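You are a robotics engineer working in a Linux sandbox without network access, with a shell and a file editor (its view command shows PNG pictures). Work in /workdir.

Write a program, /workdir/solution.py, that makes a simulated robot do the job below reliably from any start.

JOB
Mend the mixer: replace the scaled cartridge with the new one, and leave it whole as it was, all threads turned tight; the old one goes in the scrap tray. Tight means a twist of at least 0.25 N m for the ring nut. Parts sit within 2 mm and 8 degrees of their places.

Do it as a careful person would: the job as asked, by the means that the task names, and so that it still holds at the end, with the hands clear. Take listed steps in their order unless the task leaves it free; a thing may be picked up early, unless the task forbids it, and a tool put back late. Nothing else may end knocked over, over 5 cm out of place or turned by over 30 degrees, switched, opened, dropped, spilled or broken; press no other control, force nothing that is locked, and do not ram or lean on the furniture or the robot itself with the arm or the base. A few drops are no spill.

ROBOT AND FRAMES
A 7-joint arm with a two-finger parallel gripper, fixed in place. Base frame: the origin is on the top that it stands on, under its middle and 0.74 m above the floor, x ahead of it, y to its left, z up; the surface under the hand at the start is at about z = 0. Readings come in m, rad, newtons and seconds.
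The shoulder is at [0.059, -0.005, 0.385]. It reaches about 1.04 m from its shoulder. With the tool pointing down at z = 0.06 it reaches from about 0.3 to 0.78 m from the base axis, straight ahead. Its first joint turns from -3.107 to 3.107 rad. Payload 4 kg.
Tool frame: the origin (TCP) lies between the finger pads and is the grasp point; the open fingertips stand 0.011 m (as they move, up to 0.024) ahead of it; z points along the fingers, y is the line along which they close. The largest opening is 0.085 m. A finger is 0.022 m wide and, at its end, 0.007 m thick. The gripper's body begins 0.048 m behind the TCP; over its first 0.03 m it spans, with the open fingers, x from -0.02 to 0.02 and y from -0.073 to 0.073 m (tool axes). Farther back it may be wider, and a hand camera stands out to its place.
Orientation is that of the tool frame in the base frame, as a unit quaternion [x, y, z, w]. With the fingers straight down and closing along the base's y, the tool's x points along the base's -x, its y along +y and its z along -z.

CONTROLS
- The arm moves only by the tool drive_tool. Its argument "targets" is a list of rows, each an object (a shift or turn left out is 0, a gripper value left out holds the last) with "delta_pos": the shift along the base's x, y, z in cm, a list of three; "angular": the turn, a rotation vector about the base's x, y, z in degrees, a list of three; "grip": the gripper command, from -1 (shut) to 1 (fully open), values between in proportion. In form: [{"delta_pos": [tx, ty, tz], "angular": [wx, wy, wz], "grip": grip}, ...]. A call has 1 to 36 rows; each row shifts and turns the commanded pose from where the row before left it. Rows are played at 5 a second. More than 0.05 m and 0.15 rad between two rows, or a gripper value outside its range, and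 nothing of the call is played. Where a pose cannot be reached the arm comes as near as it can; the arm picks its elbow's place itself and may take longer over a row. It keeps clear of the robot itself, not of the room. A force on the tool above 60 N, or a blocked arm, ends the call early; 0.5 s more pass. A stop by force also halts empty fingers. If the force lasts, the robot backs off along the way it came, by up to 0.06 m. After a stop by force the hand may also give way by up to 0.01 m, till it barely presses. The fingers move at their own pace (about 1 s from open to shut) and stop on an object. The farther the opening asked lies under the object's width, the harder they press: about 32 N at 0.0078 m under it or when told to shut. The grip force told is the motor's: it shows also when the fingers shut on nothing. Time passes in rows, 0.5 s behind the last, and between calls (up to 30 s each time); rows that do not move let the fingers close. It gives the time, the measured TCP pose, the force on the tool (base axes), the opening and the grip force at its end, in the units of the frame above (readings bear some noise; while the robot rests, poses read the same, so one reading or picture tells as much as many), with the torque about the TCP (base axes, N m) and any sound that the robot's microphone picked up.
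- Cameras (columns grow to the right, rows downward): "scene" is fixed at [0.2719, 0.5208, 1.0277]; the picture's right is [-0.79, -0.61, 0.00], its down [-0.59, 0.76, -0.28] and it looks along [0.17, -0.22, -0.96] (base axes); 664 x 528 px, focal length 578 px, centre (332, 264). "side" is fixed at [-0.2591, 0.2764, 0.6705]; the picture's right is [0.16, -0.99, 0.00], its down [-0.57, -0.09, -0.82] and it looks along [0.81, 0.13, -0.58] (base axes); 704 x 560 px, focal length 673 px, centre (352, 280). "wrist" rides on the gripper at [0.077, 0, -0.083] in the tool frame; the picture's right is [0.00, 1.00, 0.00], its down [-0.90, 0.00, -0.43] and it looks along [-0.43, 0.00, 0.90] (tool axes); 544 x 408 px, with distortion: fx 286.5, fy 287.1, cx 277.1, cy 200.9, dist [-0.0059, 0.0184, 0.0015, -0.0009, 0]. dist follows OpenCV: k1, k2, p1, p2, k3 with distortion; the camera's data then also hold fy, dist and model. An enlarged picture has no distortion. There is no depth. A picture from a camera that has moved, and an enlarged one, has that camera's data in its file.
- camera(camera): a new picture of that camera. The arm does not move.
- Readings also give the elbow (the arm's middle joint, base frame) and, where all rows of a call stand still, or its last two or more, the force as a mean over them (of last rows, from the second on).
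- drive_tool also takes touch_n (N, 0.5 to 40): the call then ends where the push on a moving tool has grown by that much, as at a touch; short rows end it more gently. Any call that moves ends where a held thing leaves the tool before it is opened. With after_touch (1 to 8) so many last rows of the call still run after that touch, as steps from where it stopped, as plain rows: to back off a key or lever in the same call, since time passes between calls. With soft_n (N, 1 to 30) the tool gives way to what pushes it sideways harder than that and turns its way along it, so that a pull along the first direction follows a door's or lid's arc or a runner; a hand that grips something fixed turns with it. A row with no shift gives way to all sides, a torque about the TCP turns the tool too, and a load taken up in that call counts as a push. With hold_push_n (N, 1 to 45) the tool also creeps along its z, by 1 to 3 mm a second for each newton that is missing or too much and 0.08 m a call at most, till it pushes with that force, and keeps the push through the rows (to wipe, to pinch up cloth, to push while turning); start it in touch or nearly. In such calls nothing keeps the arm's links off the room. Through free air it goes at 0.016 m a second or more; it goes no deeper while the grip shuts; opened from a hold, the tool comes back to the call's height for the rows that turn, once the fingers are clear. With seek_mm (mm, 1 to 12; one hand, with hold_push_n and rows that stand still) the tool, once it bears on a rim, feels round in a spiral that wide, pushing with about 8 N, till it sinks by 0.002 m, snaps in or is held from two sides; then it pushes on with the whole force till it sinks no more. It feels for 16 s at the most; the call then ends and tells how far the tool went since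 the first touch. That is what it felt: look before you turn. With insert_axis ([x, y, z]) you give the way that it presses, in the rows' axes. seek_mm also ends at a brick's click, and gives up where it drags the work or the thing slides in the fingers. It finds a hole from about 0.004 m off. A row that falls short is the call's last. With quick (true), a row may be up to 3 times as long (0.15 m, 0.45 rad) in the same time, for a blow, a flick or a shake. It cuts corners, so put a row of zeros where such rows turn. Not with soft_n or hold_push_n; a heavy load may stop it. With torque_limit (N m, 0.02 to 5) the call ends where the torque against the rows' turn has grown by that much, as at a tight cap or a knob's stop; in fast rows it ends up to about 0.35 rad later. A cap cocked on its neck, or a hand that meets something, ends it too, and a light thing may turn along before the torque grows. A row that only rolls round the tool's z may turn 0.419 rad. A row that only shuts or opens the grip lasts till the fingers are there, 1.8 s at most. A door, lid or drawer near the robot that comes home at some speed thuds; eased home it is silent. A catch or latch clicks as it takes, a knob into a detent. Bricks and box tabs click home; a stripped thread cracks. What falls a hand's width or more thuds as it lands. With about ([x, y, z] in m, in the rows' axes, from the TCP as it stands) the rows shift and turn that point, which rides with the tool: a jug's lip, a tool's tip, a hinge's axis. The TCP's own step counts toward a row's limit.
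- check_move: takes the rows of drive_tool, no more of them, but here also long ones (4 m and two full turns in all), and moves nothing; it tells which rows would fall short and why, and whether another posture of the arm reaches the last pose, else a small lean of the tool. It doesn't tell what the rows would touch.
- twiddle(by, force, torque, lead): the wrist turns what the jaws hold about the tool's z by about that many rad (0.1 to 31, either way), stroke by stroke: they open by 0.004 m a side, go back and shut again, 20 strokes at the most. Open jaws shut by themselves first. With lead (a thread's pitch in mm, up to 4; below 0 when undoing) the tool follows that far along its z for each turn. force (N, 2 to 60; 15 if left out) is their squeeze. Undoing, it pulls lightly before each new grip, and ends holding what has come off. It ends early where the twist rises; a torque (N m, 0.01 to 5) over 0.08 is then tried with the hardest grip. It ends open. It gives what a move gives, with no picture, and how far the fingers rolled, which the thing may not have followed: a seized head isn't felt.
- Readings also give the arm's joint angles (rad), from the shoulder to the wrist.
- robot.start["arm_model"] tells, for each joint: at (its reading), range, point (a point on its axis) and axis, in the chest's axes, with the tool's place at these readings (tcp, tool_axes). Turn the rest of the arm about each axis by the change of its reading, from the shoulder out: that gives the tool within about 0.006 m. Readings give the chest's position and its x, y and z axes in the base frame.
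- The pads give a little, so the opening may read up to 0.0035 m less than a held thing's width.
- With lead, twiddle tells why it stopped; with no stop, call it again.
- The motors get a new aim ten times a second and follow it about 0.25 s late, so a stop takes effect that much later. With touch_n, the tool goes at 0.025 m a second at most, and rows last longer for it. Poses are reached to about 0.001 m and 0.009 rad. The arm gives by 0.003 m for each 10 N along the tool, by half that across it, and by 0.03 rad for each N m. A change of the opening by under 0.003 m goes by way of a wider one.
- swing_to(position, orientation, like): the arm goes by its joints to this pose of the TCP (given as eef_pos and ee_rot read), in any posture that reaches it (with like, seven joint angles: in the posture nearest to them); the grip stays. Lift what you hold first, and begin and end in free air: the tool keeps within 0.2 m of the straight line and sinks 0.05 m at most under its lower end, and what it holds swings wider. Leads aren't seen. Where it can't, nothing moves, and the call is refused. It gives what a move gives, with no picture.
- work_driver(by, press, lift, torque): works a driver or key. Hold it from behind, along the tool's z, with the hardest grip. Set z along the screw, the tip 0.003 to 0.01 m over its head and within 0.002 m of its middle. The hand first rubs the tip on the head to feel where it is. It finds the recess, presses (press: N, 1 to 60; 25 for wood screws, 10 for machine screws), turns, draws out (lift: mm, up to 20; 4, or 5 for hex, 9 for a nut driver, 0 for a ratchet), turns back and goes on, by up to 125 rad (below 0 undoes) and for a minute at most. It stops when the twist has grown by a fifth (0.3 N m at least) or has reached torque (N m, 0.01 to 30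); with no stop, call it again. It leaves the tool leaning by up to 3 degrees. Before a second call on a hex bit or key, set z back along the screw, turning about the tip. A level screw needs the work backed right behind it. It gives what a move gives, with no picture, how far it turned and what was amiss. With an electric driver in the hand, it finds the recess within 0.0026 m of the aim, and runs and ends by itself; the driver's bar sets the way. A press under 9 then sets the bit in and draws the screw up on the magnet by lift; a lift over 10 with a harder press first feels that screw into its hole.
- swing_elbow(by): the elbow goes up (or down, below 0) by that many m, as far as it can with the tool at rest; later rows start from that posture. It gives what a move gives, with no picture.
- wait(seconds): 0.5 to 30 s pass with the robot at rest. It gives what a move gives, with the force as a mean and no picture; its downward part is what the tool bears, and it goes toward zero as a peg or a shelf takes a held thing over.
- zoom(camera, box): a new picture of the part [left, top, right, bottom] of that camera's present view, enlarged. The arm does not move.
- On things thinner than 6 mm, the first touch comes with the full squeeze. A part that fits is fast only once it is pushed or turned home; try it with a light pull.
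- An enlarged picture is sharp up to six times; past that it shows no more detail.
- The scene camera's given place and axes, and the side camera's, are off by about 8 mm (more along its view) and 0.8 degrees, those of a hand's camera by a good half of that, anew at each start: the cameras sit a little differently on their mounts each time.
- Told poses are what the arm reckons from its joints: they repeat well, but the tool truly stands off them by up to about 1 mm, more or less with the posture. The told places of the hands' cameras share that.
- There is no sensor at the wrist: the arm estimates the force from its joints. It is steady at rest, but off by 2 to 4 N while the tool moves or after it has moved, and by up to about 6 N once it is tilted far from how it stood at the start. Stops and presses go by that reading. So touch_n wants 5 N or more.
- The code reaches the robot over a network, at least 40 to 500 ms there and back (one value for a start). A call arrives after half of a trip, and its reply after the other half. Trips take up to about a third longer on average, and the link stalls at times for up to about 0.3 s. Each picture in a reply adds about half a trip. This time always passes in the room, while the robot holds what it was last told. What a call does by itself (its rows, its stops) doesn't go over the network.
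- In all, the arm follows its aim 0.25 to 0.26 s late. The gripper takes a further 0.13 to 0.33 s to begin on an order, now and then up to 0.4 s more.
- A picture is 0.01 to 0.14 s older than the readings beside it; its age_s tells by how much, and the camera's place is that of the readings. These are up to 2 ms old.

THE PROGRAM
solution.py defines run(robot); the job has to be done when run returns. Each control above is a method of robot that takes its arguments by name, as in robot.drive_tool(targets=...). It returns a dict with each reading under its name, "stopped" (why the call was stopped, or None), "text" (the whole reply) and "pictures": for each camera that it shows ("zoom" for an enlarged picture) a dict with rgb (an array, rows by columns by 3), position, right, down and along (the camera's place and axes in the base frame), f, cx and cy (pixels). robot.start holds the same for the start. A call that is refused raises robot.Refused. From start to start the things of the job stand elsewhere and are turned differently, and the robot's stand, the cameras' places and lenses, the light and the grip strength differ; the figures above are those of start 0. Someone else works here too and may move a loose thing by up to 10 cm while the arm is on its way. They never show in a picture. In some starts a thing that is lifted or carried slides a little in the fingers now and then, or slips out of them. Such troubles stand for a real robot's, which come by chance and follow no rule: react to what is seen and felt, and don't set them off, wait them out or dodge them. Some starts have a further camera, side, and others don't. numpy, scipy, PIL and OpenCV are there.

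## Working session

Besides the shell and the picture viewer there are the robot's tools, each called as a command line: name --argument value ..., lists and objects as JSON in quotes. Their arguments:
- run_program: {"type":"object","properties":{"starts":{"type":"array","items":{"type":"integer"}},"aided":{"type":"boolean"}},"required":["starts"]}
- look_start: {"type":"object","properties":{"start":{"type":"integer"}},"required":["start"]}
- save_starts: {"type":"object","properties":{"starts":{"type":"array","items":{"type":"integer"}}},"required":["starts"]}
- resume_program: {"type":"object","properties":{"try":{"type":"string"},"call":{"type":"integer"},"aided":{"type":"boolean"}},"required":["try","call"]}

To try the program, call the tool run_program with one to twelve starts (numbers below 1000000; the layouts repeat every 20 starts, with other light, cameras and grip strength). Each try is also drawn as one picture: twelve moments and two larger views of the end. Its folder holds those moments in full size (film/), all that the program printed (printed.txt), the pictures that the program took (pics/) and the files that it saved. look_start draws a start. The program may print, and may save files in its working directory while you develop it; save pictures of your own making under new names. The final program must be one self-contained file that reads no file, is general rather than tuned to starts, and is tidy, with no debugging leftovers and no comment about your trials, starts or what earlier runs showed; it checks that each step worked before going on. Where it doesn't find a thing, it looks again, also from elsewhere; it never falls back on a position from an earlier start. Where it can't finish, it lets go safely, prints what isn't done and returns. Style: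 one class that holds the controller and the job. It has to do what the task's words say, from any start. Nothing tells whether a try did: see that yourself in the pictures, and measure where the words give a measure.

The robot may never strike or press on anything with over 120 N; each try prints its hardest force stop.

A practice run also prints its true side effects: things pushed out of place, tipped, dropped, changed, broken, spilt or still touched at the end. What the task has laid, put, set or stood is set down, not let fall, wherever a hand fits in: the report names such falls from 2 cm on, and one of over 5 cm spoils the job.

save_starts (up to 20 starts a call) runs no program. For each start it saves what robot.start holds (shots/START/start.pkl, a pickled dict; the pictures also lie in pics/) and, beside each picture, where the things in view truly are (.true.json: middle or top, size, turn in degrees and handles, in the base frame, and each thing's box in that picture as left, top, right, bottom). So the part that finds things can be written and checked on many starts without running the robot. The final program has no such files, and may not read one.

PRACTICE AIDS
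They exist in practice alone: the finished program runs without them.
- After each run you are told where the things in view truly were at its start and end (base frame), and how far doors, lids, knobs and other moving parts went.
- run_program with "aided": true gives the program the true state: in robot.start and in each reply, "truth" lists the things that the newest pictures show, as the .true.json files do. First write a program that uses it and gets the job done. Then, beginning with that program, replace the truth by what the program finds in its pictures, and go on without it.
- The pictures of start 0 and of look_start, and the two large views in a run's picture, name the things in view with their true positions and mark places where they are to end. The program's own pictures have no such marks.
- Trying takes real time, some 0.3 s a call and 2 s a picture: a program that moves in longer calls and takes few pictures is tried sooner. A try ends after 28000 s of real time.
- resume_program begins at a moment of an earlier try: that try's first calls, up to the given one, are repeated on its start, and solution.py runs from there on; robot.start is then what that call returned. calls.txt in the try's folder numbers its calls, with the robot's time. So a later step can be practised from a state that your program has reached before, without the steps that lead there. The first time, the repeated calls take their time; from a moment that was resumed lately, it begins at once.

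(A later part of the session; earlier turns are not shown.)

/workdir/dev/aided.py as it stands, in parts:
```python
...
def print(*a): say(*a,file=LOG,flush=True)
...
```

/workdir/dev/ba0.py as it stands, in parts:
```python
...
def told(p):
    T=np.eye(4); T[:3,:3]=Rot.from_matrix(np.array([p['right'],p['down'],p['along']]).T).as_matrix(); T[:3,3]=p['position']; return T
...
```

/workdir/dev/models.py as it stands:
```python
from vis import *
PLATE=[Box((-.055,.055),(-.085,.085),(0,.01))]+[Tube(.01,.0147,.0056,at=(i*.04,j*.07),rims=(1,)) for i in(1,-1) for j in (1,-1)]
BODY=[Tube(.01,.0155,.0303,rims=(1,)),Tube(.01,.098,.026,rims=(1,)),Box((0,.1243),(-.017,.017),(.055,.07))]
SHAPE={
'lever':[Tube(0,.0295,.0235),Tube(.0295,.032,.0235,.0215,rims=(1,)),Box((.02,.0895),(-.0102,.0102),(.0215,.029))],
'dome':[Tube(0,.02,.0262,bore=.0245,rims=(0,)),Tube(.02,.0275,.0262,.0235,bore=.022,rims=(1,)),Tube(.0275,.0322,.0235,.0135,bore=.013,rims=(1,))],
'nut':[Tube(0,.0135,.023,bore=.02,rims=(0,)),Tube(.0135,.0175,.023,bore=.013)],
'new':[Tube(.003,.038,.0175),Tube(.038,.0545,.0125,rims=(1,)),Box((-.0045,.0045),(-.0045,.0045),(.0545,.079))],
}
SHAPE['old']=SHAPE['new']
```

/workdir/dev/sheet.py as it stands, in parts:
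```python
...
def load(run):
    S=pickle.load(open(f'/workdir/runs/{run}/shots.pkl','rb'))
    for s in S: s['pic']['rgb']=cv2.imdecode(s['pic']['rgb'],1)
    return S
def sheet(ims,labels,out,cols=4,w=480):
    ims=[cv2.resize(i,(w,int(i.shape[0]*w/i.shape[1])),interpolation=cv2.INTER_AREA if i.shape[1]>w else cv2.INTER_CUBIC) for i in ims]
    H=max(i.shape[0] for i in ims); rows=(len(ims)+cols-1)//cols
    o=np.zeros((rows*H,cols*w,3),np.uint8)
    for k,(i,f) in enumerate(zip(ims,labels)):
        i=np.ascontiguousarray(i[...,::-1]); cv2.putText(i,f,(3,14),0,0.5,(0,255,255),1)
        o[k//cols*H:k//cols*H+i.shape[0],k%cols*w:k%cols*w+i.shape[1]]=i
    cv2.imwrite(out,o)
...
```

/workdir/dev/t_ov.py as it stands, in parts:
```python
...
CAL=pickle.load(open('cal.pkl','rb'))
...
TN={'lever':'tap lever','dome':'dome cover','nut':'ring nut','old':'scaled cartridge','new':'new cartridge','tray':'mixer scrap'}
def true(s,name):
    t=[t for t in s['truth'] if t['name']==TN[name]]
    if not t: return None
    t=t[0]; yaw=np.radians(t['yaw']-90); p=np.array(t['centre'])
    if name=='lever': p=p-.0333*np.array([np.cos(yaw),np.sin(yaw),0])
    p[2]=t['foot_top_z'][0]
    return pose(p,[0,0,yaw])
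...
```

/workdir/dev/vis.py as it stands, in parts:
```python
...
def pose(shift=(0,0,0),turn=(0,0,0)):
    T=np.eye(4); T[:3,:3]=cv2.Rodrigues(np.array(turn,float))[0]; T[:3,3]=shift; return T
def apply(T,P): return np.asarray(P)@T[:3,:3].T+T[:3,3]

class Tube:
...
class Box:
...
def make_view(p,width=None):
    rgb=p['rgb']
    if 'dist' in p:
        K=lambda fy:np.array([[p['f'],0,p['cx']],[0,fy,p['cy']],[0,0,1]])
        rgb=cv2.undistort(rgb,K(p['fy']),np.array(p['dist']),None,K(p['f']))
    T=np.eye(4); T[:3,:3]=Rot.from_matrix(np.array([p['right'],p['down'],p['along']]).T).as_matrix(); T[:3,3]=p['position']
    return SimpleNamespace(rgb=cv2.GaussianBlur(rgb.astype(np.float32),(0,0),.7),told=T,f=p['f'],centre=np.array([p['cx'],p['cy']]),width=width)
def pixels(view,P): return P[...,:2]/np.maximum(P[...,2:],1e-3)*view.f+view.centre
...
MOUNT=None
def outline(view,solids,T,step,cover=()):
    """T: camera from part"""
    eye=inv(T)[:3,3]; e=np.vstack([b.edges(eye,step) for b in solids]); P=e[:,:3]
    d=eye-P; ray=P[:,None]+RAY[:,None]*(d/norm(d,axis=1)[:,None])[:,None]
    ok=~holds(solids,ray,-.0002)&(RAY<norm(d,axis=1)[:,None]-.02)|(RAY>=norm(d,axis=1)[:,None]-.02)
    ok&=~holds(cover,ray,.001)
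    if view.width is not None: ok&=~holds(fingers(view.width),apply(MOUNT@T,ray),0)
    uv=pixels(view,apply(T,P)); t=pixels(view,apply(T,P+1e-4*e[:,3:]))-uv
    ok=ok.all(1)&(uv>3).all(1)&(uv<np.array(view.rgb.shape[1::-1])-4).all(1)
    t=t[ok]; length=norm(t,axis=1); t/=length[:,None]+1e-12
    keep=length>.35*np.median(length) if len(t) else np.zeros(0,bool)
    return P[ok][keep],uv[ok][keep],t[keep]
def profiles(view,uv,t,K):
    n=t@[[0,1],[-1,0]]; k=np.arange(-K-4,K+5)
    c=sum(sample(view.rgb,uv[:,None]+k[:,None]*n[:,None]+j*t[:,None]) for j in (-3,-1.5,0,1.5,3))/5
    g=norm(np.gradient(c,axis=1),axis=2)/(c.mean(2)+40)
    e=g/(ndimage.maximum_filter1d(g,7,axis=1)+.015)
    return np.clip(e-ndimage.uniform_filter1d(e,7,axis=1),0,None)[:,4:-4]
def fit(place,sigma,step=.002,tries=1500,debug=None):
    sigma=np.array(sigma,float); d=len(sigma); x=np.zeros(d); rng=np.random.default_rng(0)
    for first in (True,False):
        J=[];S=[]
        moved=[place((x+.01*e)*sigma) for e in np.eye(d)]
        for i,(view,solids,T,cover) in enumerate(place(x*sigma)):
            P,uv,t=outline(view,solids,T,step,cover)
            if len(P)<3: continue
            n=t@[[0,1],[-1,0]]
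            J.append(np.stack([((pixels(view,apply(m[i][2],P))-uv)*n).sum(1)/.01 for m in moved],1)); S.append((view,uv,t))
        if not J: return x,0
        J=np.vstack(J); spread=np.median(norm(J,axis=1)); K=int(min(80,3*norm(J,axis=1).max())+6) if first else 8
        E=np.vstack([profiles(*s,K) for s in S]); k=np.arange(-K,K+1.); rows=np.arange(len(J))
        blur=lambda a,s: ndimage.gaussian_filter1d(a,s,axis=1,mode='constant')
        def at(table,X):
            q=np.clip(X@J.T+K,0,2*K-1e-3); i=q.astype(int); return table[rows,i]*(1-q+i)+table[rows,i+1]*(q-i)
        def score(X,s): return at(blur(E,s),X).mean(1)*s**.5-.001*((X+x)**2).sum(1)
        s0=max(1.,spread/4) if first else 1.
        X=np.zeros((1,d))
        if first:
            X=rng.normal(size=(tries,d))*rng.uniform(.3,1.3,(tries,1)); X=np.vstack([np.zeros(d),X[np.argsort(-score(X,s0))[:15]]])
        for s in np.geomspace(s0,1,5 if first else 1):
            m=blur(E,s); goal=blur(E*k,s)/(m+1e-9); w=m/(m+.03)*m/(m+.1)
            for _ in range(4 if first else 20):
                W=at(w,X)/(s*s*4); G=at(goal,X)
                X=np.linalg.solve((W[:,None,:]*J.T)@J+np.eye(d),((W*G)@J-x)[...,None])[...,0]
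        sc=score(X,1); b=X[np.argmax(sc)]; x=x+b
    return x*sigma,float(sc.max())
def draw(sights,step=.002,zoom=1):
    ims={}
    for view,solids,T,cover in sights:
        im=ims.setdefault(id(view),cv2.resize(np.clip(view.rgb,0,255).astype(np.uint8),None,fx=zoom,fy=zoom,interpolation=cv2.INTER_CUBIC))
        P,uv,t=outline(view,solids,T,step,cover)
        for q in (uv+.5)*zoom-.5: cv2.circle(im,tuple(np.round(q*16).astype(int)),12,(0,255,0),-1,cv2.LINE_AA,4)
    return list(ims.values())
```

View /workdir/pics/sheet.png

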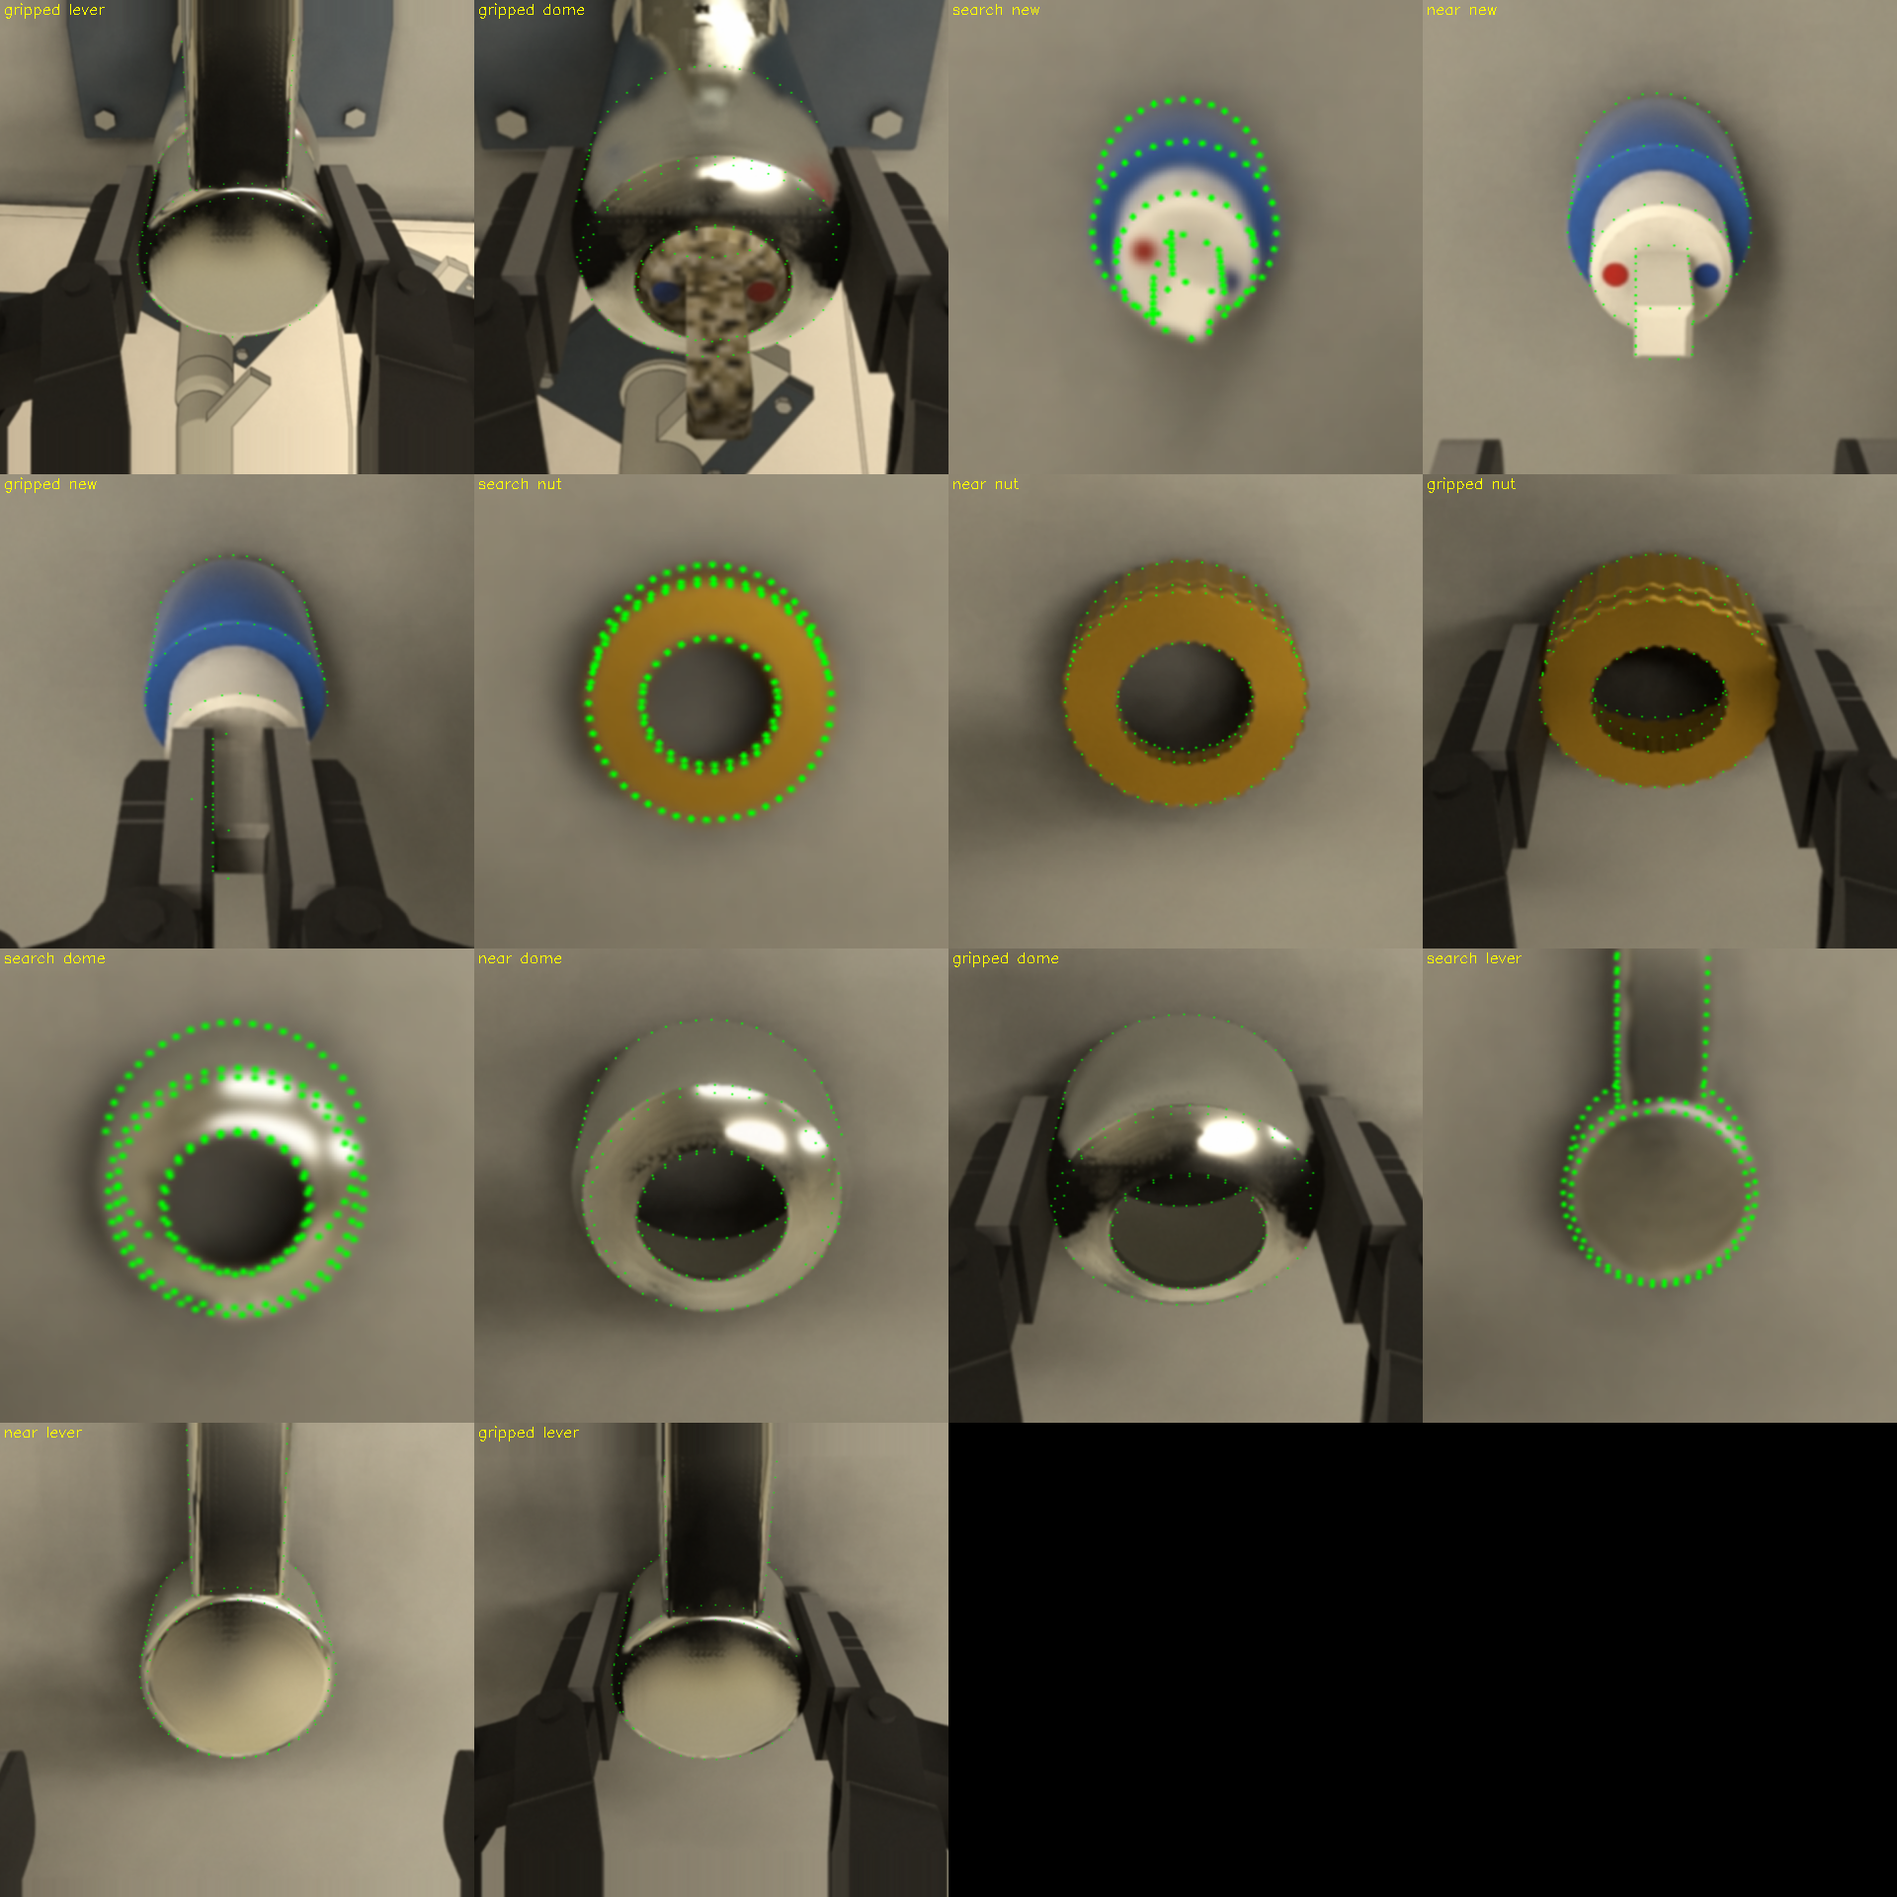

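```bash
cd /workdir/dev; cat > t_hand.py <<'E'
from t_ov import *
import models,importlib
NOM=vis.MOUNT.copy()
GRIP={'lever':.024,'dome':.024,'nut':.024,'old':.083,'new':.083}
def data(name):
    out=[]
    for run in RUNS:
        D,M=CAL[run]; ref=None
        for s in load(run):
            if s['tag'] not in ('gripped '+name,'inhand '+name) or s['width']<.005: continue
            t=[t for t in s['truth'] if t['name']==TN[name]]
            if not t: continue
            v=make_view(s['pic'],s['width']); tool=v.told@inv(NOM)
            if s['tag'].startswith('gripped') or ref is None or name=='nut' and s['pos'][2]<.1:
                T0=true(s,name)
                if T0[2,3]>.05 and s['tag'].startswith('gripped'): T0[:2,3]=M[:2,3]; T0[2,3]={'lever':.1305,'dome':.098,'old':.075}[name]
                ref=inv(tool)@T0; ref[1,3]=0
            out.append((run,s['tag'],v,D,ref,t[0]['tilt'],s['pos'][2]))
    return out
def test(name,shape,dat,verbose=False,pert=1):
    rng=np.random.default_rng(1); R=[]; ims=[]
    for run,tag,v,D,ref,tilt,z in dat:
        vis.MOUNT=NOM@D
        H0=pose(rng.normal(size=3)*[.003,0,.004]*pert,rng.normal(size=3)*[0,.06,.06*(name=='lever')]*pert)@ref
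        H=lambda x:pose([x[0],x[4],x[1]],[x[5],x[2],x[3]])@H0
        place=lambda x:[(v,shape,inv(NOM@D)@H(x),())]
        x,sc=fit(place,[.004,.005,.08,.08 if name=='lever' else .001,.0004,.005],tries=4000)
        E=inv(ref)@H(x); e=np.r_[E[:3,3]*1000,Rot.from_matrix(E[:3,:3]).as_rotvec(degrees=True),sc*10]
        if verbose: print(run,tag,round(z,2),tilt,e.round(2))
        if tilt<2: R.append(e)
        if verbose and (abs(e[[0,2,4]]).max()>2 and len(ims)<12): ims.append(draw(place(x),.002,2)[0])
    R=np.array(R); m=np.median(R,0); print(name,len(R),'median',m.round(2),'mad',(1.5*np.median(abs(R-m),0)).round(2),'outliers',(abs(R-m)[:,[0,2,4]].max(1)>2).sum())
    if ims: sheet(ims,['']*len(ims),'/workdir/pics/sheet.png',4,480)
if __name__=='__main__':
    for name in sys.argv[1].split(','): test(name,SHAPE[name],data(name),len(sys.argv)>2)
E
python t_hand.py lever,dome,nut,new,old
```

```text
lever 42 median [-0.42  0.13 -0.59  0.01  1.    0.73  1.72] mad [0.44 0.23 0.64 0.07 0.87 0.84 0.15] outliers 8
dome 44 median [-0.11  0.08 -0.07 -0.02  0.55  0.    1.87] mad [0.49 0.24 0.28 0.05 0.16 0.   0.11] outliers 3
nut 24 median [-0.27 -0.15  0.68 -0.04 -0.53  0.    1.81] mad [0.66 0.41 0.37 0.16 1.29 0.   0.06] outliers 0
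new 19 median [ 0.32  0.3  -0.32  0.07  0.12  0.    2.03] mad [1.16 0.39 1.48 0.16 1.65 0.01 0.16] outliers 8
old 20 median [-0.78  0.01 -0.3   0.01  1.74  0.    1.64] mad [0.97 0.54 2.08 0.13 2.02 0.01 0.2 ] outliers 12
```

```bash
cd /workdir/dev; sed -i "s/Tube(.038,.0545,.0125,rims=(1,))/Tube(.038,.0545,.0125)/" models.py; sed -i 's/apply(MOUNT@T,ray),0)/apply(MOUNT@T,ray),-.001)/' vis.py; python t_hand.py new v; python t_hand.py lever v
```

```text
012_start1 gripped new 0.08 0 [-0.38  0.09 -0.96 -1.46 -0.03 -0.01  2.  ]
012_start1 inhand new 0.2 1 [-0.24 -0.62 -1.23 -2.32 -0.1  -0.03  2.08]
012_start17 gripped new 0.08 0 [ 1.79 -0.24 -0.39  0.17  1.12 -0.    1.89]
012_start17 inhand new 0.2 0 [ 1.78 -0.42 -0.67  0.09  0.94 -0.    2.1 ]
012_start2 gripped new 0.08 0 [17.4   0.94  8.12  0.37 -3.24  0.08  1.36]
012_start2 inhand new 0.2 0 [-2.7   0.23  6.17 -0.15 -3.17 -0.04  1.5 ]
012_start8 gripped new 0.08 0 [ 1.49  0.36 -5.2   0.07  0.14 -0.04  1.71]
012_start8 inhand new 0.2 0 [ 1.12  0.15  0.37  0.13 -0.38 -0.06  1.7 ]
013_start14 gripped new 0.08 0 [-1.97  0.47 -1.29  0.1   2.01  0.01  1.97]
013_start14 inhand new 0.2 0 [ 0.55  0.29 -0.73  0.03 -1.17  0.01  1.9 ]
013_start18 gripped new 0.08 0 [-0.48  0.19  0.06  0.08  1.54 -0.01  1.91]
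013_start18 inhand new 0.2 0 [-0.23 -0.02 -0.04 -0.06  1.11 -0.    2.23]
013_start3 gripped new 0.08 0 [ 1.2   0.16 -1.06 -0.24 -1.91  0.05  1.94]
013_start3 inhand new 0.2 1 [ 1.97  0.57  2.83 -0.03 -1.18  0.01  1.22]
013_start4 gripped new 0.08 0 [ 0.94  0.46  0.03 -0.06 -1.3   0.    2.15]
013_start4 inhand new 0.2 0 [ 1.28  0.29 -0.39 -0.2  -1.4  -0.    2.14]
013_start7 gripped new 0.08 0 [0.02 1.65 0.98 1.9  0.19 0.   2.15]
013_start9 gripped new 0.08 0 [-0.78  0.47 -1.71 -0.1   0.93 -0.    2.03]
013_start9 inhand new 0.2 0 [ 0.89  0.28 -0.34 -0.18 -1.51  0.01  1.96]
new 19 median [ 0.89  0.28 -0.39 -0.03 -0.1  -0.    1.96] mad [1.35 0.28 1.01 0.2  1.8  0.01 0.21] outliers 5
012_start1 gripped lever 0.15 1 [-0.2   0.19 -0.   -0.03 -2.08 -0.36  1.67]
012_start1 inhand lever 0.04 1 [-0.31  0.15 -0.17 -0.08  1.02  1.    1.84]
012_start1 gripped lever 0.02 0 [ 0.1   0.15 -0.62 -0.01  0.12  1.13  1.95]
012_start1 inhand lever 0.18 0 [ 0.07  0.21 -0.59  0.21 -4.72  0.69  1.71]
012_start17 gripped lever 0.15 1 [-3.6  -0.11 -2.84  0.05  1.01 -1.26  1.4 ]
012_start17 inhand lever 0.04 1 [ 0.64 -0.38 -0.26 -0.01  1.18  0.75  1.83]
012_start17 gripped lever 0.02 0 [-0.11 -0.38 -1.13 -0.04  0.47  1.31  1.85]
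012_start17 inhand lever 0.18 5 [-1.81 -0.57 -1.36  0.06  6.26  4.    1.92]
012_start2 gripped lever 0.15 1 [-1.17  0.23 -1.16  0.21  1.57  1.59  1.62]
012_start2 inhand lever 0.04 1 [-1.42  0.16 -1.43  0.12  1.5   1.49  1.81]
012_start2 gripped lever 0.02 0 [-0.11  0.45 -0.93 -0.06  0.3   1.52  1.86]
012_start2 inhand lever 0.18 0 [-0.29  0.34 -1.02  0.17 -4.27  0.07  1.58]
012_start8 gripped lever 0.15 1 [-0.58 -0.23 -0.22  0.08  1.85  0.72  1.71]
012_start8 inhand lever 0.04 1 [-0.47 -0.19 -0.5   0.03  1.39  0.62  1.99]
012_start8 gripped lever 0.02 0 [ 0.6  -0.16 -0.51  0.03  0.48  0.92  2.  ]
012_start8 inhand lever 0.18 0 [ 0.86 -0.36 -0.25  0.08  0.47  1.33  1.55]
013_start10 gripped lever 0.15 1 [-0.51  0.05 -0.28 -0.08  1.58  1.58  1.69]
013_start10 inhand lever 0.04 4 [-1.34  0.2  -0.91  0.11  4.66 -1.07  1.88]
013_start11 gripped lever 0.15 1 [-1.63  0.15 -0.59 -0.08  3.61 -1.38  1.66]
013_start12 gripped lever 0.15 1 [-0.71 -0.12 -0.82 -0.05  1.25  1.51  1.66]
013_start12 inhand lever 0.04 1 [-0.34  0.07 -0.96 -0.12 -4.3   1.28  1.63]
013_start13 gripped lever 0.15 1 [-2.26  0.56 -1.45  0.02  2.69 -1.52  1.42]
013_start13 inhand lever 0.04 3 [-0.67  0.2  -0.58  0.08  2.95  0.21  1.83]
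013_start14 gripped lever 0.15 1 [-0.91  0.15 -0.17  0.1   1.84 -1.08  1.73]
013_start14 inhand lever 0.04 1 [-0.45  0.26 -0.29  0.11  0.97  1.06  1.81]
013_start18 gripped lever 0.15 1 [-0.71 -0.11 -0.16 -0.03  1.82 -1.53  1.61]
013_start18 inhand lever 0.04 1 [-0.71  0.12 -0.79 -0.05 -1.    0.23  1.7 ]
013_start18 gripped lever 0.02 0 [-0.2  -0.07 -0.84  0.02  0.02  0.66  1.82]
013_start18 inhand lever 0.18 0 [-1.04 -0.22 -1.03 -0.06  1.01 -1.28  1.69]
013_start3 gripped lever 0.15 1 [-1.96  0.17 -1.31 -0.08  2.42 -1.15  1.53]
013_start3 inhand lever 0.04 1 [ 0.07  0.68 -0.03  0.02  0.98  0.99  1.83]
013_start4 gripped lever 0.15 1 [-0.79  0.01 -0.16  0.02  1.83 -1.15  1.8 ]
013_start4 inhand lever 0.04 1 [-0.62  0.09 -0.53  0.05  1.12  0.87  2.  ]
013_start4 gripped lever 0.02 0 [-0.4   0.1  -0.91 -0.02  0.3   0.62  2.01]
013_start4 inhand lever 0.18 0 [-0.58  0.12 -0.85  0.06  0.76 -1.52  1.78]
013_start5 gripped lever 0.15 1 [-0.25  0.35 -0.01 -0.09 -1.81  0.26  1.66]
013_start5 inhand lever 0.04 1 [-0.31  0.3  -0.15 -0.03  1.2   1.    1.72]
013_start6 gripped lever 0.15 1 [ 0.12  0.47  0.13  0.08  1.45 -1.25  1.87]
013_start6 inhand lever 0.04 1 [ 0.2   0.49 -0.09  0.06  1.04  0.73  1.94]
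013_start7 gripped lever 0.15 1 [ 0.29 -0.39  0.19 -0.    0.69  1.54  1.57]
013_start7 inhand lever 0.04 1 [-0.87  0.44 -0.62 -0.   -3.84  1.    1.49]
013_start9 gripped lever 0.15 1 [-0.54  0.08 -0.09  0.06  1.8   0.9   1.77]
013_start9 inhand lever 0.04 1 [-0.43  0.11 -0.6   0.02  1.14  0.71  1.95]
013_start9 gripped lever 0.02 0 [-0.67  0.15 -1.6   0.02  0.34  0.79  1.83]
013_start9 inhand lever 0.18 0 [-0.42 -0.04 -1.02  0.05  0.72 -0.94  1.64]
lever 42 median [-0.44  0.12 -0.59  0.02  1.01  0.73  1.73] mad [0.45 0.26 0.63 0.07 0.86 0.85 0.15] outliers 9
```

View /workdir/pics/sheet.png

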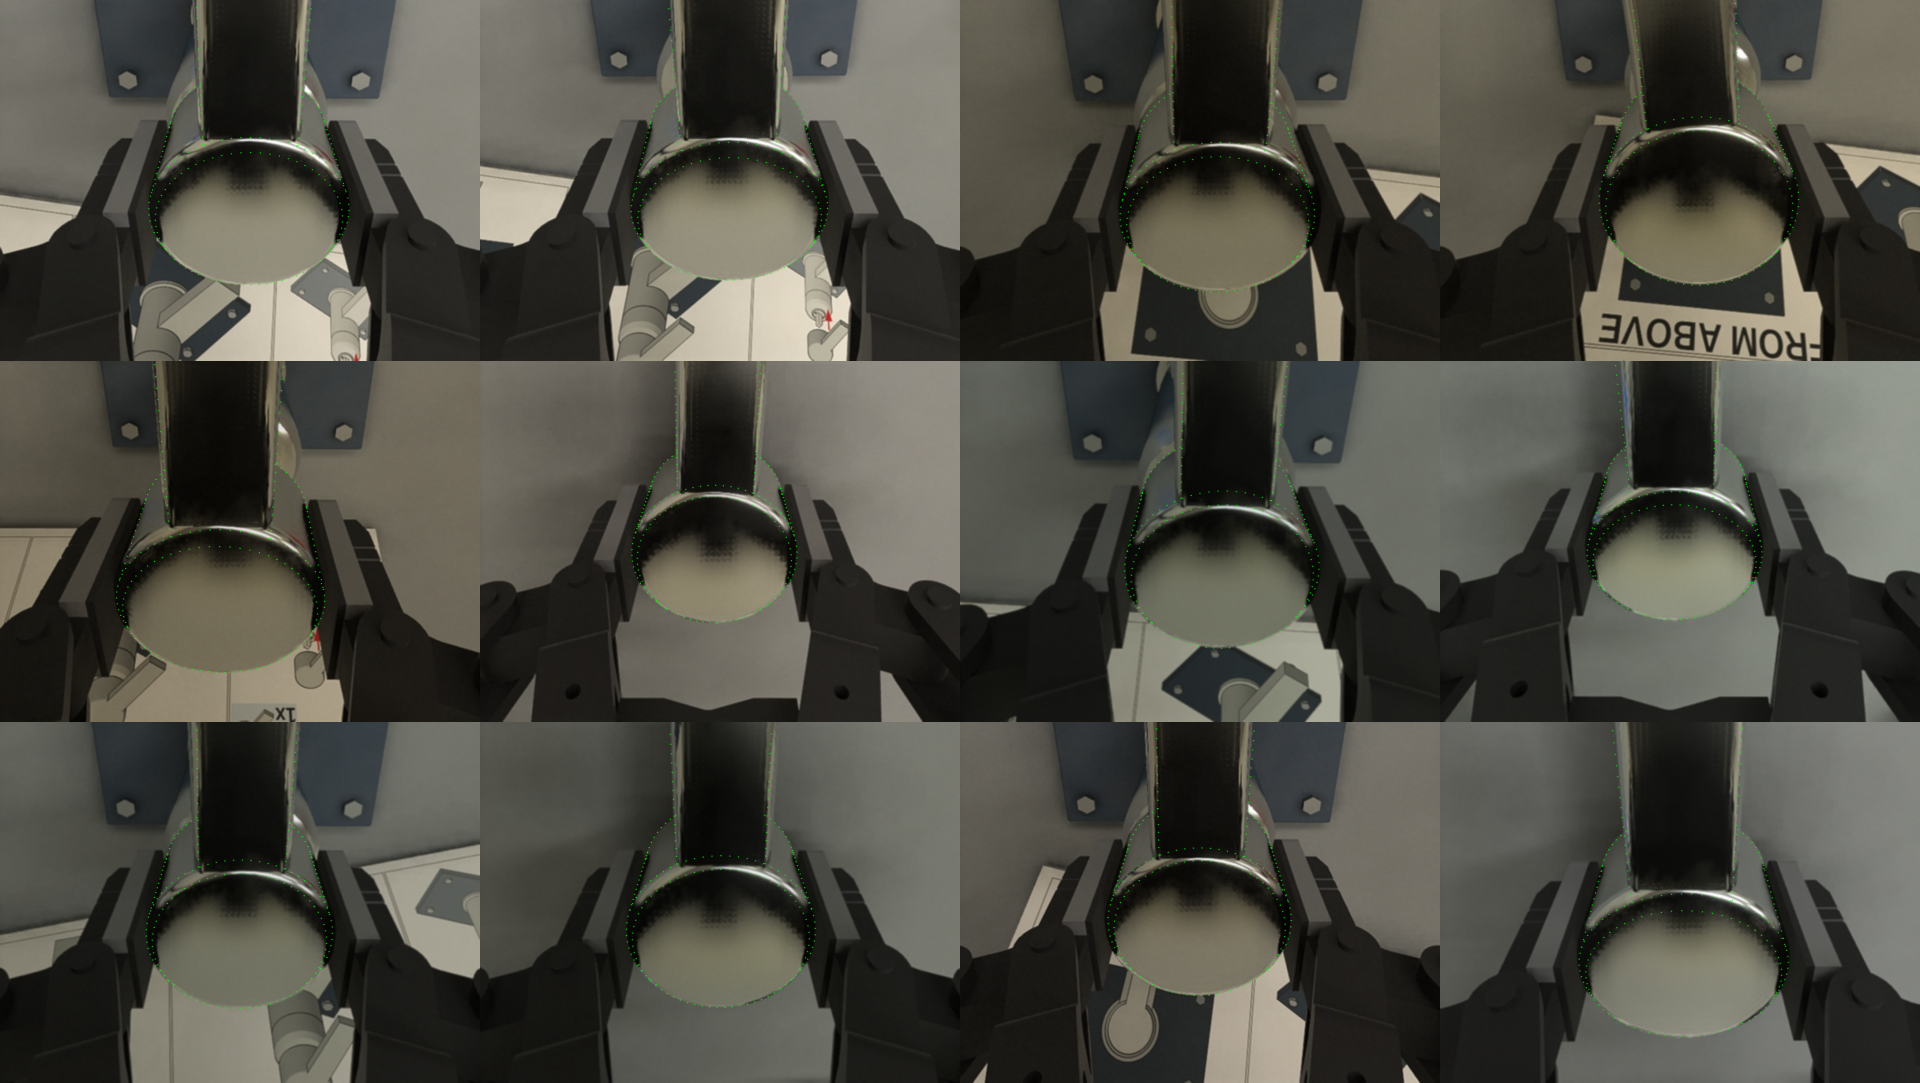

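```bash
cd /workdir/dev; cat > t_tune.py <<'E'
from t_ov import *
NOM=vis.MOUNT.copy()
def data(name):
    out=[]
    for run in RUNS:
        D,M=CAL[run]
        for s in load(run):
            if s['tag'] not in ('gripped '+name,'near '+name,'parked '+name): continue
            T0=true(s,name)
            if T0 is None or T0[2,3]>.01 or (s['tag'].startswith('gripped') and s['width']<.005): continue
            T0[2,3]=0 if name!='old' else .004
            out.append([make_view(s['pic'],s['width']),D,T0])
    return out
def refit(dat,shape,name):
    for d in dat:
        v,D,T0=d; vis.MOUNT=NOM@D
        x,sc=fit(lambda x:[(v,shape,inv(v.told@D)@T0@pose([x[0],x[1],0],[0,0,x[2]]),())],[.0007,.0007,.01],tries=200)
        d[2]=T0@pose([x[0],x[1],0],[0,0,x[2]])
def score(dat,shape):
    tot=0
    for v,D,T0 in dat:
        vis.MOUNT=NOM@D; P,uv,t=outline(v,shape,inv(v.told@D)@T0,.002); E=profiles(v,uv,t,3)
        tot+=ndimage.gaussian_filter1d(E,1,axis=1)[:,3].mean()
    return tot/len(dat)
MODEL={
'lever':(lambda p:[Tube(0,p['h'],p['r'],rims=(0,)),Tube(p['h'],p['h2'],p['r1'],p['r2']),Box((.02,p['L']),(-p['w'],p['w']),(p['hz0'],p['hz'])),Box((.022,p['L2']),(-p['w2'],p['w2']),(.025,p['hz2']))],
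   dict(h=.0295,r=.0235,r1=.0235,h2=.032,r2=.0215,L=.0895,w=.0105,hz0=.0215,hz=.028,L2=.088,w2=.0085,hz2=.0305)),
'dome':(lambda p:[Tube(p['z0'],p['h1'],p['r'],bore=p['b'],rims=(0,)),Tube(p['h1'],p['h2'],p['r'],p['r2'],rims=(1,)) if 0 else Tube(p['h1'],p['h2'],p['r'],p['r2'],bore=p['b2'],rims=(1,)),Tube(p['h2'],p['h3'],p['r2'],p['r3'],bore=p['r3']-.0001,rims=(1,))],
   dict(z0=0.,h1=.02,r=.0262,b=.0245,h2=.0275,r2=.0235,b2=.022,h3=.0322,r3=.0132)),
'nut':(lambda p:[Tube(p['z0'],p['h1'],p['r'],bore=p['b'],rims=(0,)),Tube(p['h1'],p['h2'],p['r'],bore=p['b2'])],dict(z0=0.,h1=.012,r=.023,b=.02,h2=.0175,b2=.013)),
'new':(lambda p:[Tube(p['z0'],p['h1'],p['r']),Tube(p['h1'],p['h2'],p['r2']),Tube(p['h2'],p['h3'],p['r2'],p['r3'],rims=(1,)),Box((-p['s'],p['s']),(-p['s'],p['s']),(p['h3'],p['h4']))],dict(z0=.003,h1=.038,r=.0175,h2=.0535,r2=.0125,h3=.055,r3=.011,s=.0045,h4=.079)),
}
for name in sys.argv[1].split(','):
    f,p=MODEL[name]; dat=data(name); print(name,len(dat))
    for it in range(3):
        refit(dat,f(p),name)
        for k in p:
            c=[(score(dat,f({**p,k:p[k]+d})),p[k]+d) for d in np.array([-3,-1,0,1,3])*(.0003 if it==0 else .00015)]
            p[k]=max(c)[1]
        print(round(max(c)[0],4),{k:round(float(v)*1000,2) for k,v in p.items()})
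E
(timeout 550 python t_tune.py lever,nut > /tmp/t1.txt 2>&1 &) ; OMP_NUM_THREADS=1 timeout 550 python t_tune.py new,dome; sleep 20; cat /tmp/t1.txt
```

```text
new 20
0.207 {'z0': 3.3, 'h1': 37.1, 'r': 17.5, 'h2': 53.8, 'r2': 12.8, 'h3': 55.3, 'r3': 11.0, 's': 4.5, 'h4': 79.9}
0.2274 {'z0': 3.75, 'h1': 36.65, 'r': 17.5, 'h2': 53.95, 'r2': 12.8, 'h3': 55.45, 'r3': 11.0, 's': 4.5, 'h4': 79.9}
0.233 {'z0': 3.75, 'h1': 36.2, 'r': 17.65, 'h2': 54.1, 'r2': 12.65, 'h3': 55.45, 'r3': 11.0, 's': 4.5, 'h4': 80.05}
dome 29
0.2464 {'z0': 0.3, 'h1': 20.9, 'r': 26.2, 'b': 24.5, 'h2': 27.2, 'r2': 23.5, 'b2': 21.1, 'h3': 32.5, 'r3': 13.5}
0.2697 {'z0': 0.45, 'h1': 21.35, 'r': 26.05, 'b': 24.35, 'h2': 27.35, 'r2': 23.5, 'b2': 20.65, 'h3': 32.05, 'r3': 13.5}
0.2743 {'z0': 0.45, 'h1': 21.5, 'r': 26.05, 'b': 24.35, 'h2': 27.5, 'r2': 23.5, 'b2': 20.2, 'h3': 32.05, 'r3': 13.5}
lever 29
0.1867 {'h': 29.2, 'r': 23.5, 'r1': 23.2, 'h2': 31.7, 'r2': 21.5, 'L': 89.8, 'w': 10.8, 'hz0': 21.8, 'hz': 27.1, 'L2': 88.0, 'w2': 8.5, 'hz2': 30.8}
0.1935 {'h': 29.2, 'r': 23.5, 'r1': 23.2, 'h2': 31.7, 'r2': 21.35, 'L': 89.95, 'w': 10.8, 'hz0': 21.8, 'hz': 27.1, 'L2': 88.0, 'w2': 8.5, 'hz2': 30.35}
0.1946 {'h': 29.05, 'r': 23.5, 'r1': 23.2, 'h2': 31.7, 'r2': 21.35, 'L': 89.95, 'w': 10.8, 'hz0': 21.8, 'hz': 27.1, 'L2': 88.45, 'w2': 8.5, 'hz2': 30.2}
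nut 25
0.1846 {'z0': -0.9, 'h1': 12.9, 'r': 23.3, 'b': 20.9, 'h2': 17.5, 'b2': 13.3}
0.1957 {'z0': -0.45, 'h1': 13.05, 'r': 23.3, 'b': 21.35, 'h2': 17.35, 'b2': 13.15}
0.1966 {'z0': -0.6, 'h1': 13.2, 'r': 23.3, 'b': 21.35, 'h2': 17.35, 'b2': 13.15}
```

```bash
cd /workdir/dev; cat > models.py <<'E'
from vis import *
PLATE=[Box((-.055,.055),(-.085,.085),(0,.0095))]+[Tube(.0095,.0147,.0056,at=(i*.04,j*.07),rims=(1,)) for i in(1,-1) for j in (1,-1)]
BODY=[Tube(.0095,.0155,.0303,rims=(1,)),Tube(.01,.098,.026,rims=(1,)),Box((0,.1243),(-.017,.017),(.055,.07))]
SHAPE={
'lever':[Tube(0,.0291,.0235,rims=(0,)),Tube(.0291,.0317,.0232,.0214),Box((.02,.09),(-.0108,.0108),(.0218,.0271)),Box((.022,.0884),(-.0085,.0085),(.025,.0303))],
'dome':[Tube(.0004,.0215,.0261,bore=.0244,rims=(0,)),Tube(.0215,.0275,.0261,.0235,bore=.0205,rims=(1,)),Tube(.0275,.032,.0235,.0135,bore=.0134,rims=(1,))],
'nut':[Tube(0,.0132,.0233,bore=.021,rims=(0,)),Tube(.0132,.0174,.0233,bore=.0132)],
'new':[Tube(.004,.036,.0176),Tube(.036,.054,.0126),Tube(.054,.0555,.0126,.011,rims=(1,)),Box((-.0045,.0045),(-.0045,.0045),(.0555,.08))],
}
SHAPE['old']=SHAPE['new']
E
python - <<'E'
s=open('vis.py').read()
a=s.index('def fit('); b=s.index('def draw(')
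s=s[:a]+'''def fit(place,sigma,step=.002,tries=1500,scales=(1,.5,.2,.05),keep=24):
    sigma=np.array(sigma,float); d=len(sigma); x=np.zeros(d); rng=np.random.default_rng(0)
    for scale in scales:
        J=[];S=[]
        moved=[place((x+.01*e)*sigma) for e in np.eye(d)]
        for i,(view,solids,T,cover) in enumerate(place(x*sigma)):
            P,uv,t=outline(view,solids,T,step,cover)
            if len(P)<3: continue
            n=t@[[0,1],[-1,0]]
            J.append(np.stack([((pixels(view,apply(m[i][2],P))-uv)*n).sum(1)/.01 for m in moved],1)); S.append((view,uv,t))
        if not J: return x,0
        J=np.vstack(J); spread=norm(J,axis=1)*scale; K=int(min(120,3*spread.max())+6)
        E=np.vstack([profiles(*s,K) for s in S]); k=np.arange(-K,K+1.); rows=np.arange(len(J))
        blur=lambda a,s: ndimage.gaussian_filter1d(a,s,axis=1,mode='constant')
        def at(table,X):
            q=np.clip(X@J.T+K,0,2*K-1e-3); i=q.astype(int); return table[rows,i]*(1-q+i)+table[rows,i+1]*(q-i)
        def score(X,s): return at(blur(E,s),X).mean(1)*s**.5-.001*((X+x)**2).sum(1)
        s0=max(1.,np.median(spread)/6)
        # draw trial steps that move the outline by the spread, also along weakly seen directions
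        lam,V=np.linalg.eigh(J.T@J/len(J)); size=np.minimum(1,np.median(spread)/np.sqrt(lam+1e-9))
        X=(rng.normal(size=(tries,d))*rng.uniform(.2,1.3,(tries,1))*size)@V.T
        X=np.vstack([np.zeros(d),X[np.argsort(-score(X,s0))[:keep]]])
        for s in np.geomspace(s0,1,4):
            m=blur(E,s); goal=blur(E*k,s)/(m+1e-9); w=m/(m+.03)*m/(m+.1)
            for _ in range(5):
                W=at(w,X)/(s*s*4); G=at(goal,X)
                X=np.linalg.solve((W[:,None,:]*J.T)@J+np.eye(d),((W*G)@J-x)[...,None])[...,0]
        X=np.vstack([X,np.zeros(d)]); sc=score(X,1); x=x+X[np.argmax(sc)]
    return x*sigma,float(sc.max())
'''+s[b:]
open('vis.py','w').write(s)
E
export OMP_NUM_THREADS=1; time python t_hand.py lever,dome,nut,new,old; python t_hand.py new v;  python t_hand.py lever v | awk '{print}' | head -50
```

```text
lever 42 median [-0.78  0.1  -0.41  0.01  1.16  0.34  1.66] mad [0.86 0.2  0.72 0.12 1.05 1.15 0.11] outliers 7
dome 44 median [ 0.21  0.1   0.08 -0.04  0.16  0.    2.48] mad [0.41 0.28 0.24 0.07 0.23 0.   0.22] outliers 0
nut 24 median [ 0.49 -0.06 -0.13 -0.02  0.01 -0.    2.02] mad [0.65 0.18 0.28 0.07 0.31 0.   0.06] outliers 0
new 19 median [ 0.03  0.29 -0.11  0.01 -0.04  0.    2.36] mad [0.91 0.45 0.64 0.1  0.13 0.01 0.15] outliers 2
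old 20 median [-0.16  0.15  1.15  0.06  0.35  0.    1.68] mad [1.39 0.68 1.65 0.09 0.65 0.01 0.21] outliers 10
012_start1 gripped new 0.08 0 [-0.36  1.79 -0.07  0.   -0.04 -0.01  2.37]
012_start1 inhand new 0.2 1 [-0.23  1.25  0.38 -0.1  -0.12 -0.02  2.57]
012_start17 gripped new 0.08 0 [ 1.98 -0.25 -0.    0.2   0.05 -0.    2.42]
012_start17 inhand new 0.2 0 [ 1.9  -0.44 -0.21  0.08 -0.08 -0.    2.53]
012_start2 gripped new 0.08 0 [-0.58 -0.51 -0.18  0.02  0.01  0.    2.08]
012_start2 inhand new 0.2 0 [-0.4  -0.42 -0.24  0.08 -0.17  0.02  2.08]
012_start8 gripped new 0.08 0 [ 1.71  0.33 -5.99  0.07  0.2  -0.04  1.9 ]
012_start8 inhand new 0.2 0 [ 1.15  0.73 -1.   -0.01  0.13  0.01  2.05]
013_start14 gripped new 0.08 0 [-0.07  0.47  0.55  0.12 -0.24  0.03  2.36]
013_start14 inhand new 0.2 0 [ 0.26  0.29 -0.15  0.01 -0.04  0.    2.28]
013_start18 gripped new 0.08 0 [-0.09  0.21  0.33  0.08 -0.04  0.    2.26]
013_start18 inhand new 0.2 0 [ 0.2  -0.01  0.57 -0.05 -0.21  0.    2.61]
013_start3 gripped new 0.08 0 [-0.73  0.14  0.06 -0.32 -0.13  0.06  2.43]
013_start3 inhand new 0.2 1 [-18.79   0.89  -0.4    0.12  12.23  -0.01   1.19]
013_start4 gripped new 0.08 0 [ 0.9   0.43 -0.64 -0.09  0.05 -0.    2.46]
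013_start4 inhand new 0.2 0 [ 0.78  0.28 -0.11 -0.23 -0.09 -0.01  2.45]
013_start7 gripped new 0.08 0 [ 0.    1.42  0.74  0.28  0.22 -0.    2.55]
013_start9 gripped new 0.08 0 [ 0.03  0.51  0.32 -0.04  0.    0.    2.3 ]
013_start9 inhand new 0.2 0 [ 0.77  0.28 -0.9  -0.2  -0.1   0.    2.28]
new 19 median [ 0.03  0.29 -0.11  0.01 -0.04  0.    2.36] mad [0.91 0.45 0.64 0.1  0.13 0.01 0.15] outliers 2
012_start1 gripped lever 0.15 1 [ 0.24  0.2   0.63  0.13 -4.25  1.17  1.65]
012_start1 inhand lever 0.04 1 [-1.18  0.42 -0.49 -0.22  1.7   0.66  1.59]
012_start1 gripped lever 0.02 0 [0.72 0.1  0.25 0.05 0.15 0.55 1.66]
012_start1 inhand lever 0.18 0 [ 0.55  0.15  0.41  0.1  -0.51  0.62  1.61]
012_start17 gripped lever 0.15 1 [ 0.51 -0.3   0.36 -0.13  0.73  1.29  1.53]
012_start17 inhand lever 0.04 1 [ 0.72 -0.26 -0.06 -0.02  1.22 -0.11  1.63]
012_start17 gripped lever 0.02 0 [-0.34 -0.23 -1.07 -0.17  0.53  1.45  1.68]
012_start17 inhand lever 0.18 5 [-1.35 -0.51 -0.65  0.13  6.07  5.79  1.84]
012_start2 gripped lever 0.15 1 [-1.37  0.18 -1.    0.2   1.96  0.71  1.63]
012_start2 inhand lever 0.04 1 [-1.43  0.16 -1.03  0.18  1.93 -0.46  1.77]
012_start2 gripped lever 0.02 0 [-1.09  0.15 -1.28  0.01  2.01  0.03  1.78]
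012_start2 inhand lever 0.18 0 [-0.84  0.21 -1.11  0.13  0.84  1.09  1.69]
012_start8 gripped lever 0.15 1 [-1.36  0.06 -0.45 -0.02  1.76 -0.66  1.69]
012_start8 inhand lever 0.04 1 [-1.69  0.05 -0.9  -0.04  2.33  0.29  1.86]
012_start8 gripped lever 0.02 0 [ 0.03 -0.03 -0.52 -0.12  0.91 -2.03  1.8 ]
012_start8 inhand lever 0.18 0 [ 1.42 -0.39  0.83  0.13  0.57  0.72  1.55]
013_start10 gripped lever 0.15 1 [-1.1  -0.24 -0.51  0.02  1.74 -0.74  1.73]
013_start10 inhand lever 0.04 4 [-0.98  0.14 -0.14  0.17  4.74 -1.67  1.79]
013_start11 gripped lever 0.15 1 [-1.05  0.2   0.01 -0.09  1.81 -0.44  1.66]
013_start12 gripped lever 0.15 1 [-0.6  -0.19 -0.31  0.04  1.27 -1.35  1.67]
013_start12 inhand lever 0.04 1 [ 1.    0.01  1.05 -0.01  0.3   0.54  1.56]
013_start13 gripped lever 0.15 1 [ 0.27  0.09  1.    0.03  1.31 -0.78  1.56]
013_start13 inhand lever 0.04 3 [-1.47  0.6  -0.95 -0.01  3.06 -1.04  1.66]
013_start14 gripped lever 0.15 1 [-0.41  0.25  0.68  0.04  1.5   1.78  1.58]
013_start14 inhand lever 0.04 1 [-0.76  0.45 -0.24 -0.06  1.02  1.18  1.68]
013_start18 gripped lever 0.15 1 [ 5.74 -0.08  4.41  0.01  0.04 -1.4   1.5 ]
013_start18 inhand lever 0.04 1 [-0.8   0.25 -0.3  -0.16  0.93  0.57  1.67]
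013_start18 gripped lever 0.02 0 [-0.3  -0.03 -0.83  0.04 -4.98 -0.6   1.65]
013_start18 inhand lever 0.18 0 [-1.15 -0.47 -0.8   0.03  1.22  0.2   1.6 ]
013_start3 gripped lever 0.15 1 [-1.46  0.15 -0.45 -0.03  2.42  0.59  1.6 ]
013_start3 inhand lever 0.04 1 [0.65 0.63 0.83 0.02 0.92 0.37 1.6 ]
013_start4 gripped lever 0.15 1 [-0.27 -0.07  0.84  0.02  1.97  0.32  1.73]
013_start4 inhand lever 0.04 1 [-0.19  0.17 -0.38  0.14 -4.36 -0.27  1.8 ]
013_start4 gripped lever 0.02 0 [-0.3   0.29 -1.08 -0.02 -4.83 -0.81  1.81]
013_start4 inhand lever 0.18 0 [-1.68  0.48 -1.46 -0.08  0.64 -1.02  1.73]
013_start5 gripped lever 0.15 1 [-0.96 -0.03  0.06  0.26  2.08 -0.85  1.55]
013_start5 inhand lever 0.04 1 [-2.06  0.45 -1.02 -0.07  2.    1.01  1.57]
013_start6 gripped lever 0.15 1 [-1.34  0.05 -0.47  0.09  2.47  0.52  1.79]
013_start6 inhand lever 0.04 1 [-1.33  0.11 -0.67  0.17  1.87  1.95  1.69]
013_start7 gripped lever 0.15 1 [-1.1   0.01 -0.18 -0.03  1.82  1.13  1.64]
013_start7 inhand lever 0.04 1 [-0.47  0.02 -0.04  0.23 -2.9   0.88  1.49]
013_start9 gripped lever 0.15 1 [-1.66  0.38 -0.64 -0.    2.11 -0.63  1.64]
013_start9 inhand lever 0.04 1 [-0.95  0.3  -0.66 -0.1   1.09 -0.33  1.79]
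013_start9 gripped lever 0.02 0 [-1.28  0.35 -1.66 -0.07  0.42 -0.32  1.74]
013_start9 inhand lever 0.18 0 [ 0.01 -0.02 -0.27  0.17  0.47  2.03  1.57]
lever 42 median [-0.78  0.1  -0.41  0.01  1.16  0.34  1.66] mad [0.86 0.2  0.72 0.12 1.05 1.15 0.11] outliers 7
real	0m34.200s
user	0m27.803s
sys	0m1.017s
```

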